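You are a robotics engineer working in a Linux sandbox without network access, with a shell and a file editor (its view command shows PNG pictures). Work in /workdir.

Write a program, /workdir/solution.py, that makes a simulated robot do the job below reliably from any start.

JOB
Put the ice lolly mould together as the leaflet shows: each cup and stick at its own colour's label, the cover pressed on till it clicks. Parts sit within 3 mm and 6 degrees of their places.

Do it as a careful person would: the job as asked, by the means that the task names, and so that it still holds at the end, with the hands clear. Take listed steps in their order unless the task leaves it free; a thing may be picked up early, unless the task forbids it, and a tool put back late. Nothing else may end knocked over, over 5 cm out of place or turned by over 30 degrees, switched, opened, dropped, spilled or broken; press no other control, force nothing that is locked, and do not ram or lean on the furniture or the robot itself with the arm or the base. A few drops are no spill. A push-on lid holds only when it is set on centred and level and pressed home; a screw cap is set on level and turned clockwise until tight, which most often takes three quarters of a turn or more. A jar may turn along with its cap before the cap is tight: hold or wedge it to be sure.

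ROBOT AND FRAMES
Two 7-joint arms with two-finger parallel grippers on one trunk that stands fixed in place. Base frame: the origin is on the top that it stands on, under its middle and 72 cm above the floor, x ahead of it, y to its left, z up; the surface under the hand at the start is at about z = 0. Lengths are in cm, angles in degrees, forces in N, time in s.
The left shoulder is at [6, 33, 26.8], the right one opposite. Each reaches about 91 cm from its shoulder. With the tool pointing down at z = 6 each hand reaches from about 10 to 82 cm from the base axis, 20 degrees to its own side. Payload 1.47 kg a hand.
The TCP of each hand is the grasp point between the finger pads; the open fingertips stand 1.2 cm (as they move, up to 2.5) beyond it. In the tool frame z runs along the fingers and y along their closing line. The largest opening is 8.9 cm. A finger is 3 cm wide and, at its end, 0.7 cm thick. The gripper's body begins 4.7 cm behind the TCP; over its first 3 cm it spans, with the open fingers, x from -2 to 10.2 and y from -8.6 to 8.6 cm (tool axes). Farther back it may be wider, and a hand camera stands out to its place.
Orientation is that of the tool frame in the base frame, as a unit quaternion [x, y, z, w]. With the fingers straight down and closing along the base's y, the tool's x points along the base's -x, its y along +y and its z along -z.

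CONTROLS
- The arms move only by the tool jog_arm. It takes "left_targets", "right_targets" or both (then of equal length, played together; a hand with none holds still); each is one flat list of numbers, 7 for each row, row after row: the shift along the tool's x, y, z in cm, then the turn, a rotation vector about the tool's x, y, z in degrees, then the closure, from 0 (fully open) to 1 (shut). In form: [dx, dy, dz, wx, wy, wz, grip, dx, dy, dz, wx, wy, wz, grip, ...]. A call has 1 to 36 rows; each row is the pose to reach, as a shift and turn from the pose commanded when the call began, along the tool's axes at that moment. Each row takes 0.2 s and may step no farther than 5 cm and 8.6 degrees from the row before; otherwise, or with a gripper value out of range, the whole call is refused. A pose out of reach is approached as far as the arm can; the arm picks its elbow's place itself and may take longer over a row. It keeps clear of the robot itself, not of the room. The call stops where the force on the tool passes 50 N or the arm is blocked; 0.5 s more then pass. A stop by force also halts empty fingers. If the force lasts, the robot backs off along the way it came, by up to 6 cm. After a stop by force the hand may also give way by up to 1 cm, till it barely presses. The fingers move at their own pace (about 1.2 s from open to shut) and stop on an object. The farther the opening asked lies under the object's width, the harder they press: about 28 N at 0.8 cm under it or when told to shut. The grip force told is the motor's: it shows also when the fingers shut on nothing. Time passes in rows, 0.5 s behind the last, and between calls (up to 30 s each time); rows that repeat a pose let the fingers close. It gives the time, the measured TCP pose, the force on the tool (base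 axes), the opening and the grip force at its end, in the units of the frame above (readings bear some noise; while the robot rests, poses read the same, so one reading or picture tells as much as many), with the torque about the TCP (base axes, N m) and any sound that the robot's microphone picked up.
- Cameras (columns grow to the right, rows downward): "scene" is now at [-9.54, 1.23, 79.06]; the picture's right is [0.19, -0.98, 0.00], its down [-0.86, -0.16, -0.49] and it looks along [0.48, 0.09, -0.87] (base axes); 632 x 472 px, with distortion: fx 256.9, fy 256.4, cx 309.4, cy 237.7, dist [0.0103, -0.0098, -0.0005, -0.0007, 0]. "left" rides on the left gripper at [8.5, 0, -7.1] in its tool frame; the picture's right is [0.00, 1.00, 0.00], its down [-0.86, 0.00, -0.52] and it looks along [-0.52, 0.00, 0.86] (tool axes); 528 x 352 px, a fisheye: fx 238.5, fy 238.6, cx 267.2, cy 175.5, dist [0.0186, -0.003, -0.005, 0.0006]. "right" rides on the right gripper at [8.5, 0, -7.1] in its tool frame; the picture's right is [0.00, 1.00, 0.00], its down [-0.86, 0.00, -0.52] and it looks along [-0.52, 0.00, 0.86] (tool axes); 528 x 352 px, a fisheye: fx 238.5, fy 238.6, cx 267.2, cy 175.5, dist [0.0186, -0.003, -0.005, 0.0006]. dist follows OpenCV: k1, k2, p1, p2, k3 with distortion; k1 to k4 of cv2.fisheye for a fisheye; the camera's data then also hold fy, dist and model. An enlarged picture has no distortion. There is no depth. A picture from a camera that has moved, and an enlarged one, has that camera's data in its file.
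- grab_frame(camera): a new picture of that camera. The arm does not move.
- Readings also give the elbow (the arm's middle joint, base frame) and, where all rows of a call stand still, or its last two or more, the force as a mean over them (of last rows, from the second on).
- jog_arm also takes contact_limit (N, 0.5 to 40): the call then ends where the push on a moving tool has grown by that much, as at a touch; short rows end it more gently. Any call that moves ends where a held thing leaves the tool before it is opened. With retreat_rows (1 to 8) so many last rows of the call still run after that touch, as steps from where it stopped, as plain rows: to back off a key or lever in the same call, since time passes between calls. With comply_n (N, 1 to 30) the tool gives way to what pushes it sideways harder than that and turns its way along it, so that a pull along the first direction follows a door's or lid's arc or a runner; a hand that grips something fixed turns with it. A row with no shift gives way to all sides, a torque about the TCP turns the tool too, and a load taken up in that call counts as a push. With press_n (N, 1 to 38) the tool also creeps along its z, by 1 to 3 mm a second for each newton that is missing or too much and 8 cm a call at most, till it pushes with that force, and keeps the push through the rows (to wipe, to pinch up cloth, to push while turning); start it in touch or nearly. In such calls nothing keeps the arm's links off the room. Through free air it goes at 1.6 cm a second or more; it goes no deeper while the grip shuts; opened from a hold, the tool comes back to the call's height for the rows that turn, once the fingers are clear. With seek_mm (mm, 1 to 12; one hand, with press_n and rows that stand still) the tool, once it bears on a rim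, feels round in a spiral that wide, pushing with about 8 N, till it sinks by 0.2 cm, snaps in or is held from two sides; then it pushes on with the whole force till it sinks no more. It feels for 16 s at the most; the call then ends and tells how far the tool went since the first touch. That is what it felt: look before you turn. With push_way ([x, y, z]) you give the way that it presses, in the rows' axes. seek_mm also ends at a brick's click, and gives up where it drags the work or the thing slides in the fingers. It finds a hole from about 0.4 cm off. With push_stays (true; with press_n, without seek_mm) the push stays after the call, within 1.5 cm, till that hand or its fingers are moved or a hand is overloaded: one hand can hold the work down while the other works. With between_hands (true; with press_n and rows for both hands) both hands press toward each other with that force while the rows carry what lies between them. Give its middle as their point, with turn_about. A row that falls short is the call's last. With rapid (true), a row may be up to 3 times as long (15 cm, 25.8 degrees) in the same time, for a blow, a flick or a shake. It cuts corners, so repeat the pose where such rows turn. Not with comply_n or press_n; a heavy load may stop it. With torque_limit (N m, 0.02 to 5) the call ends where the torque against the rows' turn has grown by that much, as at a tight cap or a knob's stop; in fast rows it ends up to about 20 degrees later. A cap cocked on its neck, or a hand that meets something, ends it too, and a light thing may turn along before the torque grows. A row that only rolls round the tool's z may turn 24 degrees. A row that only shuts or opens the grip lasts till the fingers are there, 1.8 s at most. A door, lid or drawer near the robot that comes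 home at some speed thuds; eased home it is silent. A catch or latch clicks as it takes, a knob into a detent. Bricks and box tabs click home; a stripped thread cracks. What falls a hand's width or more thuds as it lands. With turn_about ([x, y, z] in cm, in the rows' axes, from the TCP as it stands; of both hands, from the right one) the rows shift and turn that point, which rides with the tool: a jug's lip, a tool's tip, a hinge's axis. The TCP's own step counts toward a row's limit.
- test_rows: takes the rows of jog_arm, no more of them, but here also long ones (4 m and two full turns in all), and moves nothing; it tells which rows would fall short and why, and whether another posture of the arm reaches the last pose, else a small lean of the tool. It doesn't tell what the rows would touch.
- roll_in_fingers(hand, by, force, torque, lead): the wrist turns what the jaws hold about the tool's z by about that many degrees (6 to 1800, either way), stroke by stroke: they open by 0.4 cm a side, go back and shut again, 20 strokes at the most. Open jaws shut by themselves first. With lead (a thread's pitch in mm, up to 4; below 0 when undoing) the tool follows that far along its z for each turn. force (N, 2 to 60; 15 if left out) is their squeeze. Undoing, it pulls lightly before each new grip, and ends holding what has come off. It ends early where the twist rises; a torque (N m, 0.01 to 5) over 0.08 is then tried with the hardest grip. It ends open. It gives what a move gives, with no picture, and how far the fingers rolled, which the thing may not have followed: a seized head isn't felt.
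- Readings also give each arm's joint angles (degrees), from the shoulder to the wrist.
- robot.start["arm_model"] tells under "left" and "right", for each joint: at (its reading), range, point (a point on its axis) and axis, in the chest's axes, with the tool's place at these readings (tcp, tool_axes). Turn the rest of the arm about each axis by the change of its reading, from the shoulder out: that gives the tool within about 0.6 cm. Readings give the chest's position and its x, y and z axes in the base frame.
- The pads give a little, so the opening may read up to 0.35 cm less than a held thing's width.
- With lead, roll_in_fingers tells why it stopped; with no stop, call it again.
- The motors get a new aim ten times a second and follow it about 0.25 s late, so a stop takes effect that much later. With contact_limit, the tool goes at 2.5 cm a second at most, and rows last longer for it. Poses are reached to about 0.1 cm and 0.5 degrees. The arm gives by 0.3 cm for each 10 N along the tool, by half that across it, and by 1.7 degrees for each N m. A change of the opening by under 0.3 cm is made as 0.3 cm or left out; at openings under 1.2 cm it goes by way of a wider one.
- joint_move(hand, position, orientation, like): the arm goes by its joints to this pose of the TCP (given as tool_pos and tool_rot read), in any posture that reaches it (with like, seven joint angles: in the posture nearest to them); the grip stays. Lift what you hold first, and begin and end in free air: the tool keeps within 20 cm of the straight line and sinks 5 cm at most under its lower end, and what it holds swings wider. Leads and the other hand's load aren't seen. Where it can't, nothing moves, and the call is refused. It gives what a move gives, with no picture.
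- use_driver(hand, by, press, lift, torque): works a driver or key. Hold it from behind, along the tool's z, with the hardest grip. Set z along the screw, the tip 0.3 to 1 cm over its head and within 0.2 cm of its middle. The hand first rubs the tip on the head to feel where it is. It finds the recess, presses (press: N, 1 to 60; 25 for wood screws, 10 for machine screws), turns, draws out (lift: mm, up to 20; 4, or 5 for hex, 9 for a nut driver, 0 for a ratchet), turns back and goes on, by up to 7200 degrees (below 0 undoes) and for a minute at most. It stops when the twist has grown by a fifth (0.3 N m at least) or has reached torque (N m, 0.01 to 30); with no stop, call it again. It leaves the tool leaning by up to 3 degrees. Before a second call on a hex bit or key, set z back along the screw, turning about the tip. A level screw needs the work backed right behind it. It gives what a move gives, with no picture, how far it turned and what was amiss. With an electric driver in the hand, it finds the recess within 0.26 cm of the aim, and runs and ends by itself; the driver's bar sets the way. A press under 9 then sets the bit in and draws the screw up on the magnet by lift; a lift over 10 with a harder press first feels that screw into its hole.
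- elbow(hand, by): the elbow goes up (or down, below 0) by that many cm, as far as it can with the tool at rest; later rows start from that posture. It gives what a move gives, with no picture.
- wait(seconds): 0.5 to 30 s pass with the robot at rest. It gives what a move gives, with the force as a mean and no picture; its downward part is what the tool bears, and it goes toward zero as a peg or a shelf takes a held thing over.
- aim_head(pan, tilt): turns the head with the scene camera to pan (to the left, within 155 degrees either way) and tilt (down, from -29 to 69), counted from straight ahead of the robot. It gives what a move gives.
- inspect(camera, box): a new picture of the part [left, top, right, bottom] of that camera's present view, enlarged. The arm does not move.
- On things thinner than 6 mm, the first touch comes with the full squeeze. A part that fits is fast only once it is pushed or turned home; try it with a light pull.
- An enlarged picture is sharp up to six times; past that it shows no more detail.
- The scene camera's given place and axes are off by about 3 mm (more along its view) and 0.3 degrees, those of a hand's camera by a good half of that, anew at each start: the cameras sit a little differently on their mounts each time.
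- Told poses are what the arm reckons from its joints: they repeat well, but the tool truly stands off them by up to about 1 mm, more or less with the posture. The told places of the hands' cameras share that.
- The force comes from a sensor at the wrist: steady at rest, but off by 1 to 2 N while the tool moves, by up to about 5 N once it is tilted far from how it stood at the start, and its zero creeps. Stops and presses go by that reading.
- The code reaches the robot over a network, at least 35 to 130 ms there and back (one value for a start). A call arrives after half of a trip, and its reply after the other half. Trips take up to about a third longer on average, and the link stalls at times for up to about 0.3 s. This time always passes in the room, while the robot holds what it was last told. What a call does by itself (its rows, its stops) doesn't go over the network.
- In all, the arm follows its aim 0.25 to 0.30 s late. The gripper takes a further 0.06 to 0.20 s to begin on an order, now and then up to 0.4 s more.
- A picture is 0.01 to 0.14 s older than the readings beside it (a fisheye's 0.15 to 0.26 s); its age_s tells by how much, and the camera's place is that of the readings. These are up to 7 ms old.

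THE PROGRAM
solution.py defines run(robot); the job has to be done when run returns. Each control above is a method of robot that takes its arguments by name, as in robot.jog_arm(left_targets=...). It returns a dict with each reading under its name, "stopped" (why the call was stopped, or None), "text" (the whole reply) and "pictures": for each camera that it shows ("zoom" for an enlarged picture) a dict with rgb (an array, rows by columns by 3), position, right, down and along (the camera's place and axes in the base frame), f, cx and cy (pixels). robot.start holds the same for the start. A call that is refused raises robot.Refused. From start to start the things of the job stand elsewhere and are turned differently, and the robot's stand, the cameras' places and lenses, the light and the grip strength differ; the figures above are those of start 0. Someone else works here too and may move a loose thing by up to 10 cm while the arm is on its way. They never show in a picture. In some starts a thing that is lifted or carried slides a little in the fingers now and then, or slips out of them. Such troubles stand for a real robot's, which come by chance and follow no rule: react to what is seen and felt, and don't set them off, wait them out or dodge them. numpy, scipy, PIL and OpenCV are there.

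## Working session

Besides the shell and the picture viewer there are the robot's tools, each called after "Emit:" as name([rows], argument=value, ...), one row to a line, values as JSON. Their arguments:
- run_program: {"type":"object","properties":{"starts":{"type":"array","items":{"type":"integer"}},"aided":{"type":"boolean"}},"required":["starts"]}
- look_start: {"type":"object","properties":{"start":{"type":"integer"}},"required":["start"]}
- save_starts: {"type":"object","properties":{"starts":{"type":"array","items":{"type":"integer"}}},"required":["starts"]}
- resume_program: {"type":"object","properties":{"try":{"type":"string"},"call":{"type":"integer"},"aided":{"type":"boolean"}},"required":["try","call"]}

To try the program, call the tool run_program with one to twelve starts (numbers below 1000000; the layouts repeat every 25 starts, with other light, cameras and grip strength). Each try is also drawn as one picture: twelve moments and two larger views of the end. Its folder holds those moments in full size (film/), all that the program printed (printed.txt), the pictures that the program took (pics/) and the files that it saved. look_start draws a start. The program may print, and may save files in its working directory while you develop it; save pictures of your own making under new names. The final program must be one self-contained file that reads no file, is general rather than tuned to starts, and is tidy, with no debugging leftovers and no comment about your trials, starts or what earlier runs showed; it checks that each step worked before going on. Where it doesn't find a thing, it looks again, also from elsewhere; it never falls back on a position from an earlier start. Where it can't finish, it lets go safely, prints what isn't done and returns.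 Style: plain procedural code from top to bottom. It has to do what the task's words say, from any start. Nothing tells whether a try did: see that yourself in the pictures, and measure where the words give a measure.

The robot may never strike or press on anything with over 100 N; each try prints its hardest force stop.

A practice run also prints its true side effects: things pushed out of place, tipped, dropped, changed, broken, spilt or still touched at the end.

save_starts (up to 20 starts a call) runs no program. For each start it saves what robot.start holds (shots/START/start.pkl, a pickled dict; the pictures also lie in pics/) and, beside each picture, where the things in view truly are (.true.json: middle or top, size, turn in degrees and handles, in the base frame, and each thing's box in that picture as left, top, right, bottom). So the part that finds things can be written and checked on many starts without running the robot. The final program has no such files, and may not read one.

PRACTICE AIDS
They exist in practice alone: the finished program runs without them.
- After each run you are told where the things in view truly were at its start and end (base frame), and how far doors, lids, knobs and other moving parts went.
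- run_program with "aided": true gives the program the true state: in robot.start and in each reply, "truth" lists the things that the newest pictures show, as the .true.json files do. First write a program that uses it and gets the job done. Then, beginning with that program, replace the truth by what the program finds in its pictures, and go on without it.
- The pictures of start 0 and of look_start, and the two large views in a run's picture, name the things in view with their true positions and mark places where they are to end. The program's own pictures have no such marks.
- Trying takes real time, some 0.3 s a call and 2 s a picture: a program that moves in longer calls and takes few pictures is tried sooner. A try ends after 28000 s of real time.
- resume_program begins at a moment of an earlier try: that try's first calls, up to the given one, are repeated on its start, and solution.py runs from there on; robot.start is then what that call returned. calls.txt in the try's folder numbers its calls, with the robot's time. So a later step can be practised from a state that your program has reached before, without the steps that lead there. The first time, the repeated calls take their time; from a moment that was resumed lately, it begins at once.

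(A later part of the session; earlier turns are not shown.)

Emit:
run_program(starts=[303,304,310,312,314,315,317,318,320,321,322,324], aided=true)

```text
start 303: the program ran to its end; ended at 488 s after 281 calls; force stops 0; side effects: none; picture: runs/029_start303/film.png
truly, at the start (base frame, cm): ice lolly rack middle [45.0, 13.9, 4.7], turned 97.0 degrees; orange lolly cup middle [36.7, 56.6, 3.8], turned 42.0 degrees; orange lolly stick middle [43.6, -17.7, 5.2], turned -106.0 degrees; green lolly cup middle [33.2, 25.5, 3.8], turned 77.0 degrees; green lolly stick middle [46.3, -8.1, 5.2], turned -106.0 degrees; purple lolly cup middle [28.8, 37.9, 3.8], turned -179.0 degrees; purple lolly stick middle [42.2, -22.5, 5.2], turned -106.0 degrees; yellow lolly cup middle [54.6, 42.2, 3.8], turned -30.0 degrees; yellow lolly stick middle [44.9, -12.9, 5.2], turned -106.0 degrees; lolly mould cover middle [30.9, 6.1, 1.0], turned 88.0 degrees; wooden drying stand middle [44.2, -15.3, 2.9], turned -106.0 degrees; leaflet middle [63.9, 14.0, 13.3], turned -89.0 degrees
truly, at the end (base frame, cm): ice lolly rack middle [45.1, 13.8, 4.7], turned 97.0 degrees; orange lolly cup middle [46.0, 6.9, 4.6], turned -82.0 degrees; orange lolly stick middle [46.0, 7.0, 8.4], turned -82.0 degrees; green lolly cup middle [45.5, 11.6, 4.6], turned 97.0 degrees; green lolly stick middle [45.5, 11.6, 8.4], turned -82.0 degrees; purple lolly cup middle [44.9, 16.1, 4.6], turned -83.0 degrees; purple lolly stick middle [44.8, 16.2, 8.4], turned -82.0 degrees; yellow lolly cup middle [44.3, 20.7, 4.6], turned -83.0 degrees; yellow lolly stick middle [44.3, 20.7, 8.4], turned -82.0 degrees; lolly mould cover middle [45.1, 13.8, 8.0], turned 97.0 degrees
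[52] Trying again: the purple cup has slipped out of the fingers.
[69] Trying again: the purple cup has slipped out of the fingers.
[281] mounted 9 pictures 71 real 599 sim 488.5

start 304: the program ran to its end; ended at 412 s after 234 calls; force stops 0; side effects: none; picture: runs/029_start304/film.png
truly, at the start (base frame, cm): ice lolly rack middle [37.4, 20.0, 4.7], turned -80.0 degrees; orange lolly cup middle [24.7, 31.9, 3.8], turned 154.0 degrees; orange lolly stick middle [45.9, -14.3, 5.2], turned -90.0 degrees; green lolly cup middle [49.0, 19.3, 3.8], turned -160.0 degrees; green lolly stick middle [45.8, -4.3, 5.2], turned -90.0 degrees; purple lolly cup middle [34.1, 39.0, 3.8], turned 14.0 degrees; purple lolly stick middle [45.9, -19.3, 5.2], turned -90.0 degrees; yellow lolly cup middle [47.8, 37.3, 3.8], turned 91.0 degrees; yellow lolly stick middle [45.9, -9.3, 5.2], turned -90.0 degrees; lolly mould cover middle [15.2, 10.5, 1.0], turned -114.0 degrees; wooden drying stand middle [45.9, -11.8, 2.9], turned -90.0 degrees; leaflet middle [63.9, 15.9, 13.3], turned -89.0 degrees
truly, at the end (base frame, cm): ice lolly rack middle [37.7, 19.5, 4.7], turned -80.0 degrees; orange lolly cup middle [36.6, 26.3, 4.6], turned 100.0 degrees; orange lolly stick middle [36.5, 26.3, 8.4], turned -81.0 degrees; green lolly cup middle [37.3, 21.9, 4.6], turned -80.0 degrees; green lolly stick middle [37.3, 21.8, 8.4], turned -80.0 degrees; purple lolly cup middle [38.1, 17.2, 4.6], turned -80.0 degrees; purple lolly stick middle [38.1, 17.3, 8.4], turned -80.0 degrees; yellow lolly cup middle [38.9, 12.7, 4.6], turned -80.0 degrees; yellow lolly stick middle [38.9, 12.8, 8.4], turned -80.0 degrees; lolly mould cover middle [37.7, 19.5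, 8.0], turned -80.0 degrees
[19] Trying again: the yellow cup has slipped out of the fingers.
[106] Trying again: the orange cup stopped 5.9 cm short of its place.
[234] mounted 9 pictures 65 real 562 sim 411.9

start 310: the program ran to its end; ended at 453 s after 257 calls; force stops 0; side effects: none; picture: runs/029_start310/film.png
truly, at the start (base frame, cm): ice lolly rack middle [42.2, 20.6, 4.7], turned -92.0 degrees; orange lolly cup middle [31.3, 49.3, 3.8], turned 110.0 degrees; orange lolly stick middle [44.1, -16.9, 5.2], turned -64.0 degrees; green lolly cup middle [44.0, 39.2, 3.8], turned 48.0 degrees; green lolly stick middle [39.8, -7.9, 5.2], turned -64.0 degrees; purple lolly cup middle [29.1, 30.5, 3.8], turned -83.0 degrees; purple lolly stick middle [46.3, -21.4, 5.2], turned -64.0 degrees; yellow lolly cup middle [44.9, 54.9, 3.8], turned 126.0 degrees; yellow lolly stick middle [41.9, -12.4, 5.2], turned -64.0 degrees; lolly mould cover middle [19.3, 17.5, 1.0], turned 146.0 degrees; wooden drying stand middle [43.0, -14.7, 2.9], turned -64.0 degrees; leaflet middle [61.6, 24.5, 13.3], turned -84.0 degrees
truly, at the end (base frame, cm): ice lolly rack middle [42.5, 20.3, 4.7], turned -92.0 degrees; orange lolly cup middle [42.7, 27.1, 4.6], turned 88.0 degrees; orange lolly stick middle [42.7, 27.1, 8.4], turned 89.0 degrees; green lolly cup middle [42.6, 22.5, 4.6], turned 88.0 degrees; green lolly stick middle [42.6, 22.6, 8.4], turned -92.0 degrees; purple lolly cup middle [42.3, 17.9, 4.6], turned 88.0 degrees; purple lolly stick middle [42.4, 18.0, 8.4], turned -92.0 degrees; yellow lolly cup middle [42.2, 13.3, 4.6], turned 88.0 degrees; yellow lolly stick middle [42.3, 13.4, 8.4], turned -93.0 degrees; lolly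 mould cover middle [42.5, 20.3, 8.0], turned -92.0 degrees
[40] Trying again: the purple cup has slipped out of the fingers.
[257] mounted 9 pictures 63 real 583 sim 453.3

start 312: the program ran to its end; ended at 427 s after 241 calls; force stops 0; side effects: none; picture: runs/029_start312/film.png
truly, at the start (base frame, cm): ice lolly rack middle [39.7, 3.2, 4.7], turned 91.0 degrees; orange lolly cup middle [23.1, 27.7, 3.8], turned -177.0 degrees; orange lolly stick middle [38.6, -24.3, 5.2], turned -111.0 degrees; green lolly cup middle [47.0, 19.9, 3.8], turned -112.0 degrees; green lolly stick middle [42.3, -14.9, 5.2], turned -111.0 degrees; purple lolly cup middle [35.1, 29.0, 3.8], turned 79.0 degrees; purple lolly stick middle [36.8, -28.9, 5.2], turned -111.0 degrees; yellow lolly cup middle [39.1, 39.3, 3.8], turned -93.0 degrees; yellow lolly stick middle [40.4, -19.6, 5.2], turned -111.0 degrees; lolly mould cover middle [18.5, 5.5, 1.0], turned -63.0 degrees; leaflet middle [63.9, 7.0, 13.3], turned -90.0 degrees; wooden drying stand middle [39.5, -21.9, 2.9], turned -111.0 degrees
truly, at the end (base frame, cm): ice lolly rack middle [39.8, 3.2, 4.7], turned 90.0 degrees; orange lolly cup middle [39.9, -3.7, 4.6], turned 90.0 degrees; orange lolly stick middle [39.9, -3.7, 8.4], turned -90.0 degrees; green lolly cup middle [39.8, 0.9, 4.6], turned -90.0 degrees; green lolly stick middle [39.8, 0.9, 8.4], turned -89.0 degrees; purple lolly cup middle [39.9, 5.5, 4.6], turned 90.0 degrees; purple lolly stick middle [39.7, 5.6, 8.4], turned -89.0 degrees; yellow lolly cup middle [39.8, 10.1, 4.6], turned -89.0 degrees; yellow lolly stick middle [39.7, 10.1, 8.4], turned -89.0 degrees; lolly mould cover middle [39.8, 3.2, 8.0], turned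 -90.0 degrees
[85] Trying again: the orange cup has slipped out of the fingers.
[102] Trying again: the orange cup has slipped out of the fingers.
[241] mounted 9 pictures 69 real 554 sim 426.9

start 314: the program ran to its end; ended at 359 s after 210 calls; force stops 0; side effects: none; picture: runs/029_start314/film.png
truly, at the start (base frame, cm): ice lolly rack middle [42.1, -16.5, 4.7], turned -88.0 degrees; orange lolly cup middle [29.7, 8.5, 3.8], turned -98.0 degrees; orange lolly stick middle [37.5, -47.2, 5.2], turned -60.0 degrees; green lolly cup middle [61.5, 12.3, 3.8], turned -14.0 degrees; green lolly stick middle [32.6, -38.5, 5.2], turned -60.0 degrees; purple lolly cup middle [37.8, 9.8, 3.8], turned -65.0 degrees; purple lolly stick middle [40.0, -51.6, 5.2], turned -60.0 degrees; yellow lolly cup middle [54.3, 24.8, 3.8], turned 126.0 degrees; yellow lolly stick middle [35.0, -42.9, 5.2], turned -60.0 degrees; lolly mould cover middle [24.9, -9.4, 1.0], turned -92.0 degrees; wooden drying stand middle [36.3, -45.0, 2.9], turned -60.0 degrees; leaflet middle [60.6, -23.7, 13.3], turned -89.0 degrees
truly, at the end (base frame, cm): ice lolly rack middle [42.3, -16.6, 4.7], turned -88.0 degrees; orange lolly cup middle [42.0, -9.8, 4.6], turned -88.0 degrees; orange lolly stick middle [42.1, -9.7, 8.4], turned -87.0 degrees; green lolly cup middle [42.3, -14.4, 4.6], turned -87.0 degrees; green lolly stick middle [42.3, -14.3, 8.4], turned -87.0 degrees; purple lolly cup middle [42.4, -18.9, 4.6], turned -88.0 degrees; purple lolly stick middle [42.4, -18.9, 8.4], turned -87.0 degrees; yellow lolly cup middle [42.6, -23.5, 4.6], turned 93.0 degrees; yellow lolly stick middle [42.6, -23.5, 8.4], turned 92.0 degrees; lolly mould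 cover middle [42.3, -16.6, 8.0], turned -88.0 degrees
[210] mounted 9 pictures 57 real 486 sim 359.2

start 315: the program ran to its end; ended at 478 s after 262 calls; force stops 0; side effects: none; picture: runs/029_start315/film.png
truly, at the start (base frame, cm): ice lolly rack middle [41.6, 15.4, 4.7], turned -92.0 degrees; orange lolly cup middle [41.8, 52.4, 3.8], turned 169.0 degrees; orange lolly stick middle [48.2, -15.0, 5.2], turned -116.0 degrees; green lolly cup middle [41.2, 36.4, 3.8], turned 160.0 degrees; green lolly stick middle [52.6, -6.1, 5.2], turned -116.0 degrees; purple lolly cup middle [26.9, 30.0, 3.8], turned -30.0 degrees; purple lolly stick middle [45.9, -19.5, 5.2], turned -116.0 degrees; yellow lolly cup middle [51.6, 49.4, 3.8], turned -124.0 degrees; yellow lolly stick middle [50.4, -10.6, 5.2], turned -116.0 degrees; lolly mould cover middle [18.0, 19.1, 1.0], turned 7.0 degrees; leaflet middle [62.6, 23.7, 13.3], turned -91.0 degrees; wooden drying stand middle [49.3, -12.8, 2.9], turned -116.0 degrees
truly, at the end (base frame, cm): ice lolly rack middle [41.8, 15.5, 4.7], turned -92.0 degrees; orange lolly cup middle [42.0, 22.4, 4.6], turned 89.0 degrees; orange lolly stick middle [42.0, 22.4, 8.4], turned -90.0 degrees; green lolly cup middle [41.8, 17.9, 4.6], turned 88.0 degrees; green lolly stick middle [41.8, 17.9, 8.4], turned -92.0 degrees; purple lolly cup middle [41.7, 13.3, 4.6], turned -91.0 degrees; purple lolly stick middle [41.7, 13.2, 8.4], turned -92.0 degrees; yellow lolly cup middle [41.5, 8.6, 4.6], turned -92.0 degrees; yellow lolly stick middle [41.6, 8.7, 8.4], turned -93.0 degrees; lolly mould cover middle [41.8, 15.5, 8.0], turned -92.0 degrees
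[41] Trying again: the purple cup has slipped out of the fingers.
[262] mounted 9 pictures 63 real 604 sim 477.8

start 317: the program ran to its end; ended at 632 s after 360 calls; force stops 0; side effects: none; picture: runs/029_start317/film.png
truly, at the start (base frame, cm): ice lolly rack middle [35.1, 8.9, 4.7], turned -90.0 degrees; orange lolly cup middle [46.0, 45.0, 3.8], turned 121.0 degrees; orange lolly stick middle [41.8, -22.6, 5.2], turned -74.0 degrees; green lolly cup middle [46.2, 25.0, 3.8], turned 151.0 degrees; green lolly stick middle [39.1, -13.0, 5.2], turned -74.0 degrees; purple lolly cup middle [28.3, 31.1, 3.8], turned -162.0 degrees; purple lolly stick middle [53.6, -35.3, 1.6], turned -3.0 degrees; yellow lolly cup middle [52.0, 33.8, 3.8], turned 104.0 degrees; yellow lolly stick middle [40.5, -17.8, 5.2], turned -74.0 degrees; lolly mould cover middle [19.8, 10.4, 1.0], turned 56.0 degrees; wooden drying stand middle [41.2, -20.2, 2.9], turned -74.0 degrees; leaflet middle [64.4, 5.5, 13.3], turned -89.0 degrees
truly, at the end (base frame, cm): ice lolly rack middle [35.3, 9.1, 4.7], turned -90.0 degrees; orange lolly cup middle [35.3, 15.9, 4.6], turned -90.0 degrees; orange lolly stick middle [35.3, 15.9, 8.4], turned -90.0 degrees; green lolly cup middle [35.3, 11.4, 4.6], turned 91.0 degrees; green lolly stick middle [35.3, 11.3, 8.4], turned -89.0 degrees; purple lolly cup middle [35.4, 6.8, 4.6], turned 90.0 degrees; purple lolly stick middle [35.4, 6.7, 8.4], turned 91.0 degrees; yellow lolly cup middle [35.4, 2.1, 4.6], turned 90.0 degrees; yellow lolly stick middle [35.3, 2.2, 8.4], turned -89.0 degrees; lolly mould cover middle [35.3, 9.1, 8.0], turned 90.0 degrees
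[20] Trying again: the yellow cup has slipped out of the fingers.
[123] Trying again: the orange cup has slipped out of the fingers.
[124] Trying again: the left arm was stopped on its way: stopped (left hand): the held thing left the tool; the commanded pose is now the measured one.
[143] Trying again: the fingers closed to 2.88 cm on the orange cup.
[160] Trying again: the orange cup or a thing near it has been moved.
[222] Trying again: the cover has slipped out of the fingers.
[360] mounted 9 pictures 85 real 764 sim 632.0

start 318: the program ran to its end; ended at 454 s after 264 calls; force stops 0; side effects: none; picture: runs/029_start318/film.png
truly, at the start (base frame, cm): ice lolly rack middle [41.0, 14.7, 4.7], turned 90.0 degrees; orange lolly cup middle [23.3, 47.0, 3.8], turned 139.0 degrees; orange lolly stick middle [41.3, -13.8, 5.2], turned -83.0 degrees; green lolly cup middle [30.2, 29.3, 3.8], turned -141.0 degrees; green lolly stick middle [40.0, -3.9, 5.2], turned -83.0 degrees; purple lolly cup middle [22.7, 37.6, 3.8], turned -5.0 degrees; purple lolly stick middle [41.9, -18.8, 5.2], turned -83.0 degrees; yellow lolly cup middle [38.3, 43.8, 3.8], turned -109.0 degrees; yellow lolly stick middle [40.6, -8.8, 5.2], turned -83.0 degrees; lolly mould cover middle [19.2, 11.8, 1.0], turned -49.0 degrees; leaflet middle [58.3, 8.3, 13.3], turned -90.0 degrees; wooden drying stand middle [40.9, -11.3, 2.9], turned -83.0 degrees
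truly, at the end (base frame, cm): ice lolly rack middle [41.1, 14.9, 4.7], turned 90.0 degrees; orange lolly cup middle [41.0, 8.1, 4.6], turned 90.0 degrees; orange lolly stick middle [41.1, 8.0, 8.4], turned -90.0 degrees; green lolly cup middle [41.1, 12.7, 4.6], turned -90.0 degrees; green lolly stick middle [41.1, 12.6, 8.4], turned -90.0 degrees; purple lolly cup middle [41.1, 17.1, 4.6], turned -90.0 degrees; purple lolly stick middle [41.1, 17.3, 8.4], turned -90.0 degrees; yellow lolly cup middle [41.1, 21.8, 4.6], turned -90.0 degrees; yellow lolly stick middle [41.1, 21.8, 8.4], turned -90.0 degrees; lolly mould cover middle [41.1, 14.9, 8.0], turned -90.0 degrees
[140] Trying again: the fingers met something on their way to the cover.
[264] mounted 9 pictures 76 real 610 sim 454.0

start 320: the program ran to its end; ended at 434 s after 237 calls; force stops 0; side effects: none; picture: runs/029_start320/film.png
truly, at the start (base frame, cm): ice lolly rack middle [39.4, -3.3, 4.7], turned -88.0 degrees; orange lolly cup middle [23.8, 28.8, 3.8], turned -148.0 degrees; orange lolly stick middle [36.1, -32.5, 5.2], turned -109.0 degrees; green lolly cup middle [41.3, 17.5, 3.8], turned -168.0 degrees; green lolly stick middle [39.4, -23.1, 5.2], turned -109.0 degrees; purple lolly cup middle [33.7, 21.5, 3.8], turned -130.0 degrees; purple lolly stick middle [36.8, -46.3, 1.6], turned -176.0 degrees; yellow lolly cup middle [52.5, 28.6, 3.8], turned -107.0 degrees; yellow lolly stick middle [37.8, -27.8, 5.2], turned -109.0 degrees; lolly mould cover middle [23.8, -7.4, 1.0], turned -85.0 degrees; leaflet middle [58.7, -13.1, 13.3], turned -96.0 degrees; wooden drying stand middle [37.0, -30.2, 2.9], turned -109.0 degrees
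truly, at the end (base frame, cm): ice lolly rack middle [39.6, -3.8, 4.7], turned -89.0 degrees; orange lolly cup middle [39.5, 3.1, 4.6], turned 92.0 degrees; orange lolly stick middle [39.4, 3.2, 8.4], turned -87.0 degrees; green lolly cup middle [39.6, -1.5, 4.6], turned 92.0 degrees; green lolly stick middle [39.6, -1.5, 8.4], turned -89.0 degrees; purple lolly cup middle [39.7, -6.1, 4.6], turned -89.0 degrees; purple lolly stick middle [39.8, -6.1, 8.4], turned 91.0 degrees; yellow lolly cup middle [39.7, -10.7, 4.6], turned -88.0 degrees; yellow lolly stick middle [39.8, -10.6, 8.4], turned -88.0 degrees; lolly mould cover middle [39.6, -3.8, 8.0], turned -89.0 degrees
[237] mounted 9 pictures 58 real 555 sim 434.2

start 321: the program ran to its end; ended at 391 s after 226 calls; force stops 0; side effects: none; picture: runs/029_start321/film.png
truly, at the start (base frame, cm): ice lolly rack middle [40.4, 15.0, 4.7], turned -93.0 degrees; orange lolly cup middle [24.7, 49.6, 3.8], turned -167.0 degrees; orange lolly stick middle [38.7, -13.0, 5.2], turned -68.0 degrees; green lolly cup middle [37.1, 35.8, 3.8], turned -86.0 degrees; green lolly stick middle [34.9, -3.8, 5.2], turned -68.0 degrees; purple lolly cup middle [36.8, 43.8, 3.8], turned 68.0 degrees; purple lolly stick middle [50.3, -27.4, 1.6], turned -137.0 degrees; yellow lolly cup middle [51.2, 49.2, 3.8], turned 130.0 degrees; yellow lolly stick middle [36.8, -8.4, 5.2], turned -68.0 degrees; lolly mould cover middle [19.1, 13.7, 1.0], turned 140.0 degrees; wooden drying stand middle [37.7, -10.7, 2.9], turned -68.0 degrees; leaflet middle [64.6, 18.4, 13.3], turned -90.0 degrees
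truly, at the end (base frame, cm): ice lolly rack middle [40.7, 14.6, 4.7], turned -93.0 degrees; orange lolly cup middle [41.0, 21.5, 4.6], turned 87.0 degrees; orange lolly stick middle [41.0, 21.6, 8.4], turned -92.0 degrees; green lolly cup middle [40.9, 16.9, 4.6], turned -92.0 degrees; green lolly stick middle [40.7, 16.9, 8.4], turned -92.0 degrees; purple lolly cup middle [40.6, 12.3, 4.6], turned 87.0 degrees; purple lolly stick middle [40.6, 12.4, 8.4], turned 87.0 degrees; yellow lolly cup middle [40.4, 7.7, 4.6], turned 87.0 degrees; yellow lolly stick middle [40.4, 7.8, 8.4], turned -93.0 degrees; lolly mould cover middle [40.7, 14.6, 8.0], turned 87.0 degrees
[226] mounted 9 pictures 58 real 525 sim 391.2

start 322: the program ran to its end; ended at 427 s after 236 calls; force stops 0; side effects: none; picture: runs/029_start322/film.png
truly, at the start (base frame, cm): ice lolly rack middle [42.2, -6.1, 4.7], turned -90.0 degrees; orange lolly cup middle [27.7, 23.4, 3.8], turned 32.0 degrees; orange lolly stick middle [23.6, -35.1, 1.6], turned 150.0 degrees; green lolly cup middle [37.5, 12.8, 3.8], turned -47.0 degrees; green lolly stick middle [40.1, -26.3, 5.2], turned -92.0 degrees; purple lolly cup middle [23.0, 16.2, 3.8], turned 97.0 degrees; purple lolly stick middle [39.6, -41.3, 5.2], turned -92.0 degrees; yellow lolly cup middle [40.4, 29.7, 3.8], turned 27.0 degrees; yellow lolly stick middle [39.9, -31.3, 5.2], turned -92.0 degrees; lolly mould cover middle [18.6, 1.9, 1.0], turned -160.0 degrees; wooden drying stand middle [39.9, -33.8, 2.9], turned -92.0 degrees; leaflet middle [62.7, -9.1, 13.3], turned -89.0 degrees
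truly, at the end (base frame, cm): ice lolly rack middle [42.4, -6.7, 4.7], turned -90.0 degrees; orange lolly cup middle [42.4, 0.1, 4.6], turned 90.0 degrees; orange lolly stick middle [42.4, 0.2, 8.4], turned -89.0 degrees; green lolly cup middle [42.4, -4.5, 4.6], turned -90.0 degrees; green lolly stick middle [42.4, -4.4, 8.4], turned -89.0 degrees; purple lolly cup middle [42.4, -9.1, 4.6], turned 90.0 degrees; purple lolly stick middle [42.5, -9.0, 8.4], turned -89.0 degrees; yellow lolly cup middle [42.4, -13.6, 4.6], turned 90.0 degrees; yellow lolly stick middle [42.4, -13.6, 8.4], turned -88.0 degrees; lolly mould cover middle [42.4, -6.7, 8.0], turned -90.0 degrees
[236] mounted 9 pictures 58 real 550 sim 426.9

start 324: the program ran to its end; ended at 413 s after 229 calls; force stops 0; side effects: none; picture: runs/029_start324/film.png
truly, at the start (base frame, cm): ice lolly rack middle [41.8, 7.2, 4.7], turned -81.0 degrees; orange lolly cup middle [36.6, 36.9, 3.8], turned -56.0 degrees; orange lolly stick middle [40.9, -22.1, 5.2], turned -100.0 degrees; green lolly cup middle [43.2, 28.8, 3.8], turned 65.0 degrees; green lolly stick middle [42.6, -12.3, 5.2], turned -100.0 degrees; purple lolly cup middle [31.2, 25.9, 3.8], turned -96.0 degrees; purple lolly stick middle [29.7, -35.9, 1.6], turned -172.0 degrees; yellow lolly cup middle [59.2, 36.4, 3.8], turned -82.0 degrees; yellow lolly stick middle [41.8, -17.2, 5.2], turned -100.0 degrees; lolly mould cover middle [19.1, 13.6, 1.0], turned -103.0 degrees; leaflet middle [63.9, 7.0, 13.3], turned -90.0 degrees; wooden drying stand middle [41.4, -19.7, 2.9], turned -100.0 degrees
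truly, at the end (base frame, cm): ice lolly rack middle [42.2, 7.2, 4.7], turned -81.0 degrees; orange lolly cup middle [41.1, 14.1, 4.6], turned -81.0 degrees; orange lolly stick middle [41.1, 13.9, 8.4], turned -81.0 degrees; green lolly cup middle [41.8, 9.5, 4.6], turned 99.0 degrees; green lolly stick middle [41.8, 9.4, 8.4], turned -80.0 degrees; purple lolly cup middle [42.6, 5.0, 4.6], turned -81.0 degrees; purple lolly stick middle [42.6, 4.8, 8.4], turned 100.0 degrees; yellow lolly cup middle [43.3, 0.4, 4.6], turned -81.0 degrees; yellow lolly stick middle [43.4, 0.3, 8.4], turned -80.0 degrees; lolly mould cover middle [42.2, 7.2, 8.0], turned -81.0 degrees
[229] mounted 9 pictures 58 real 546 sim 413.3
```

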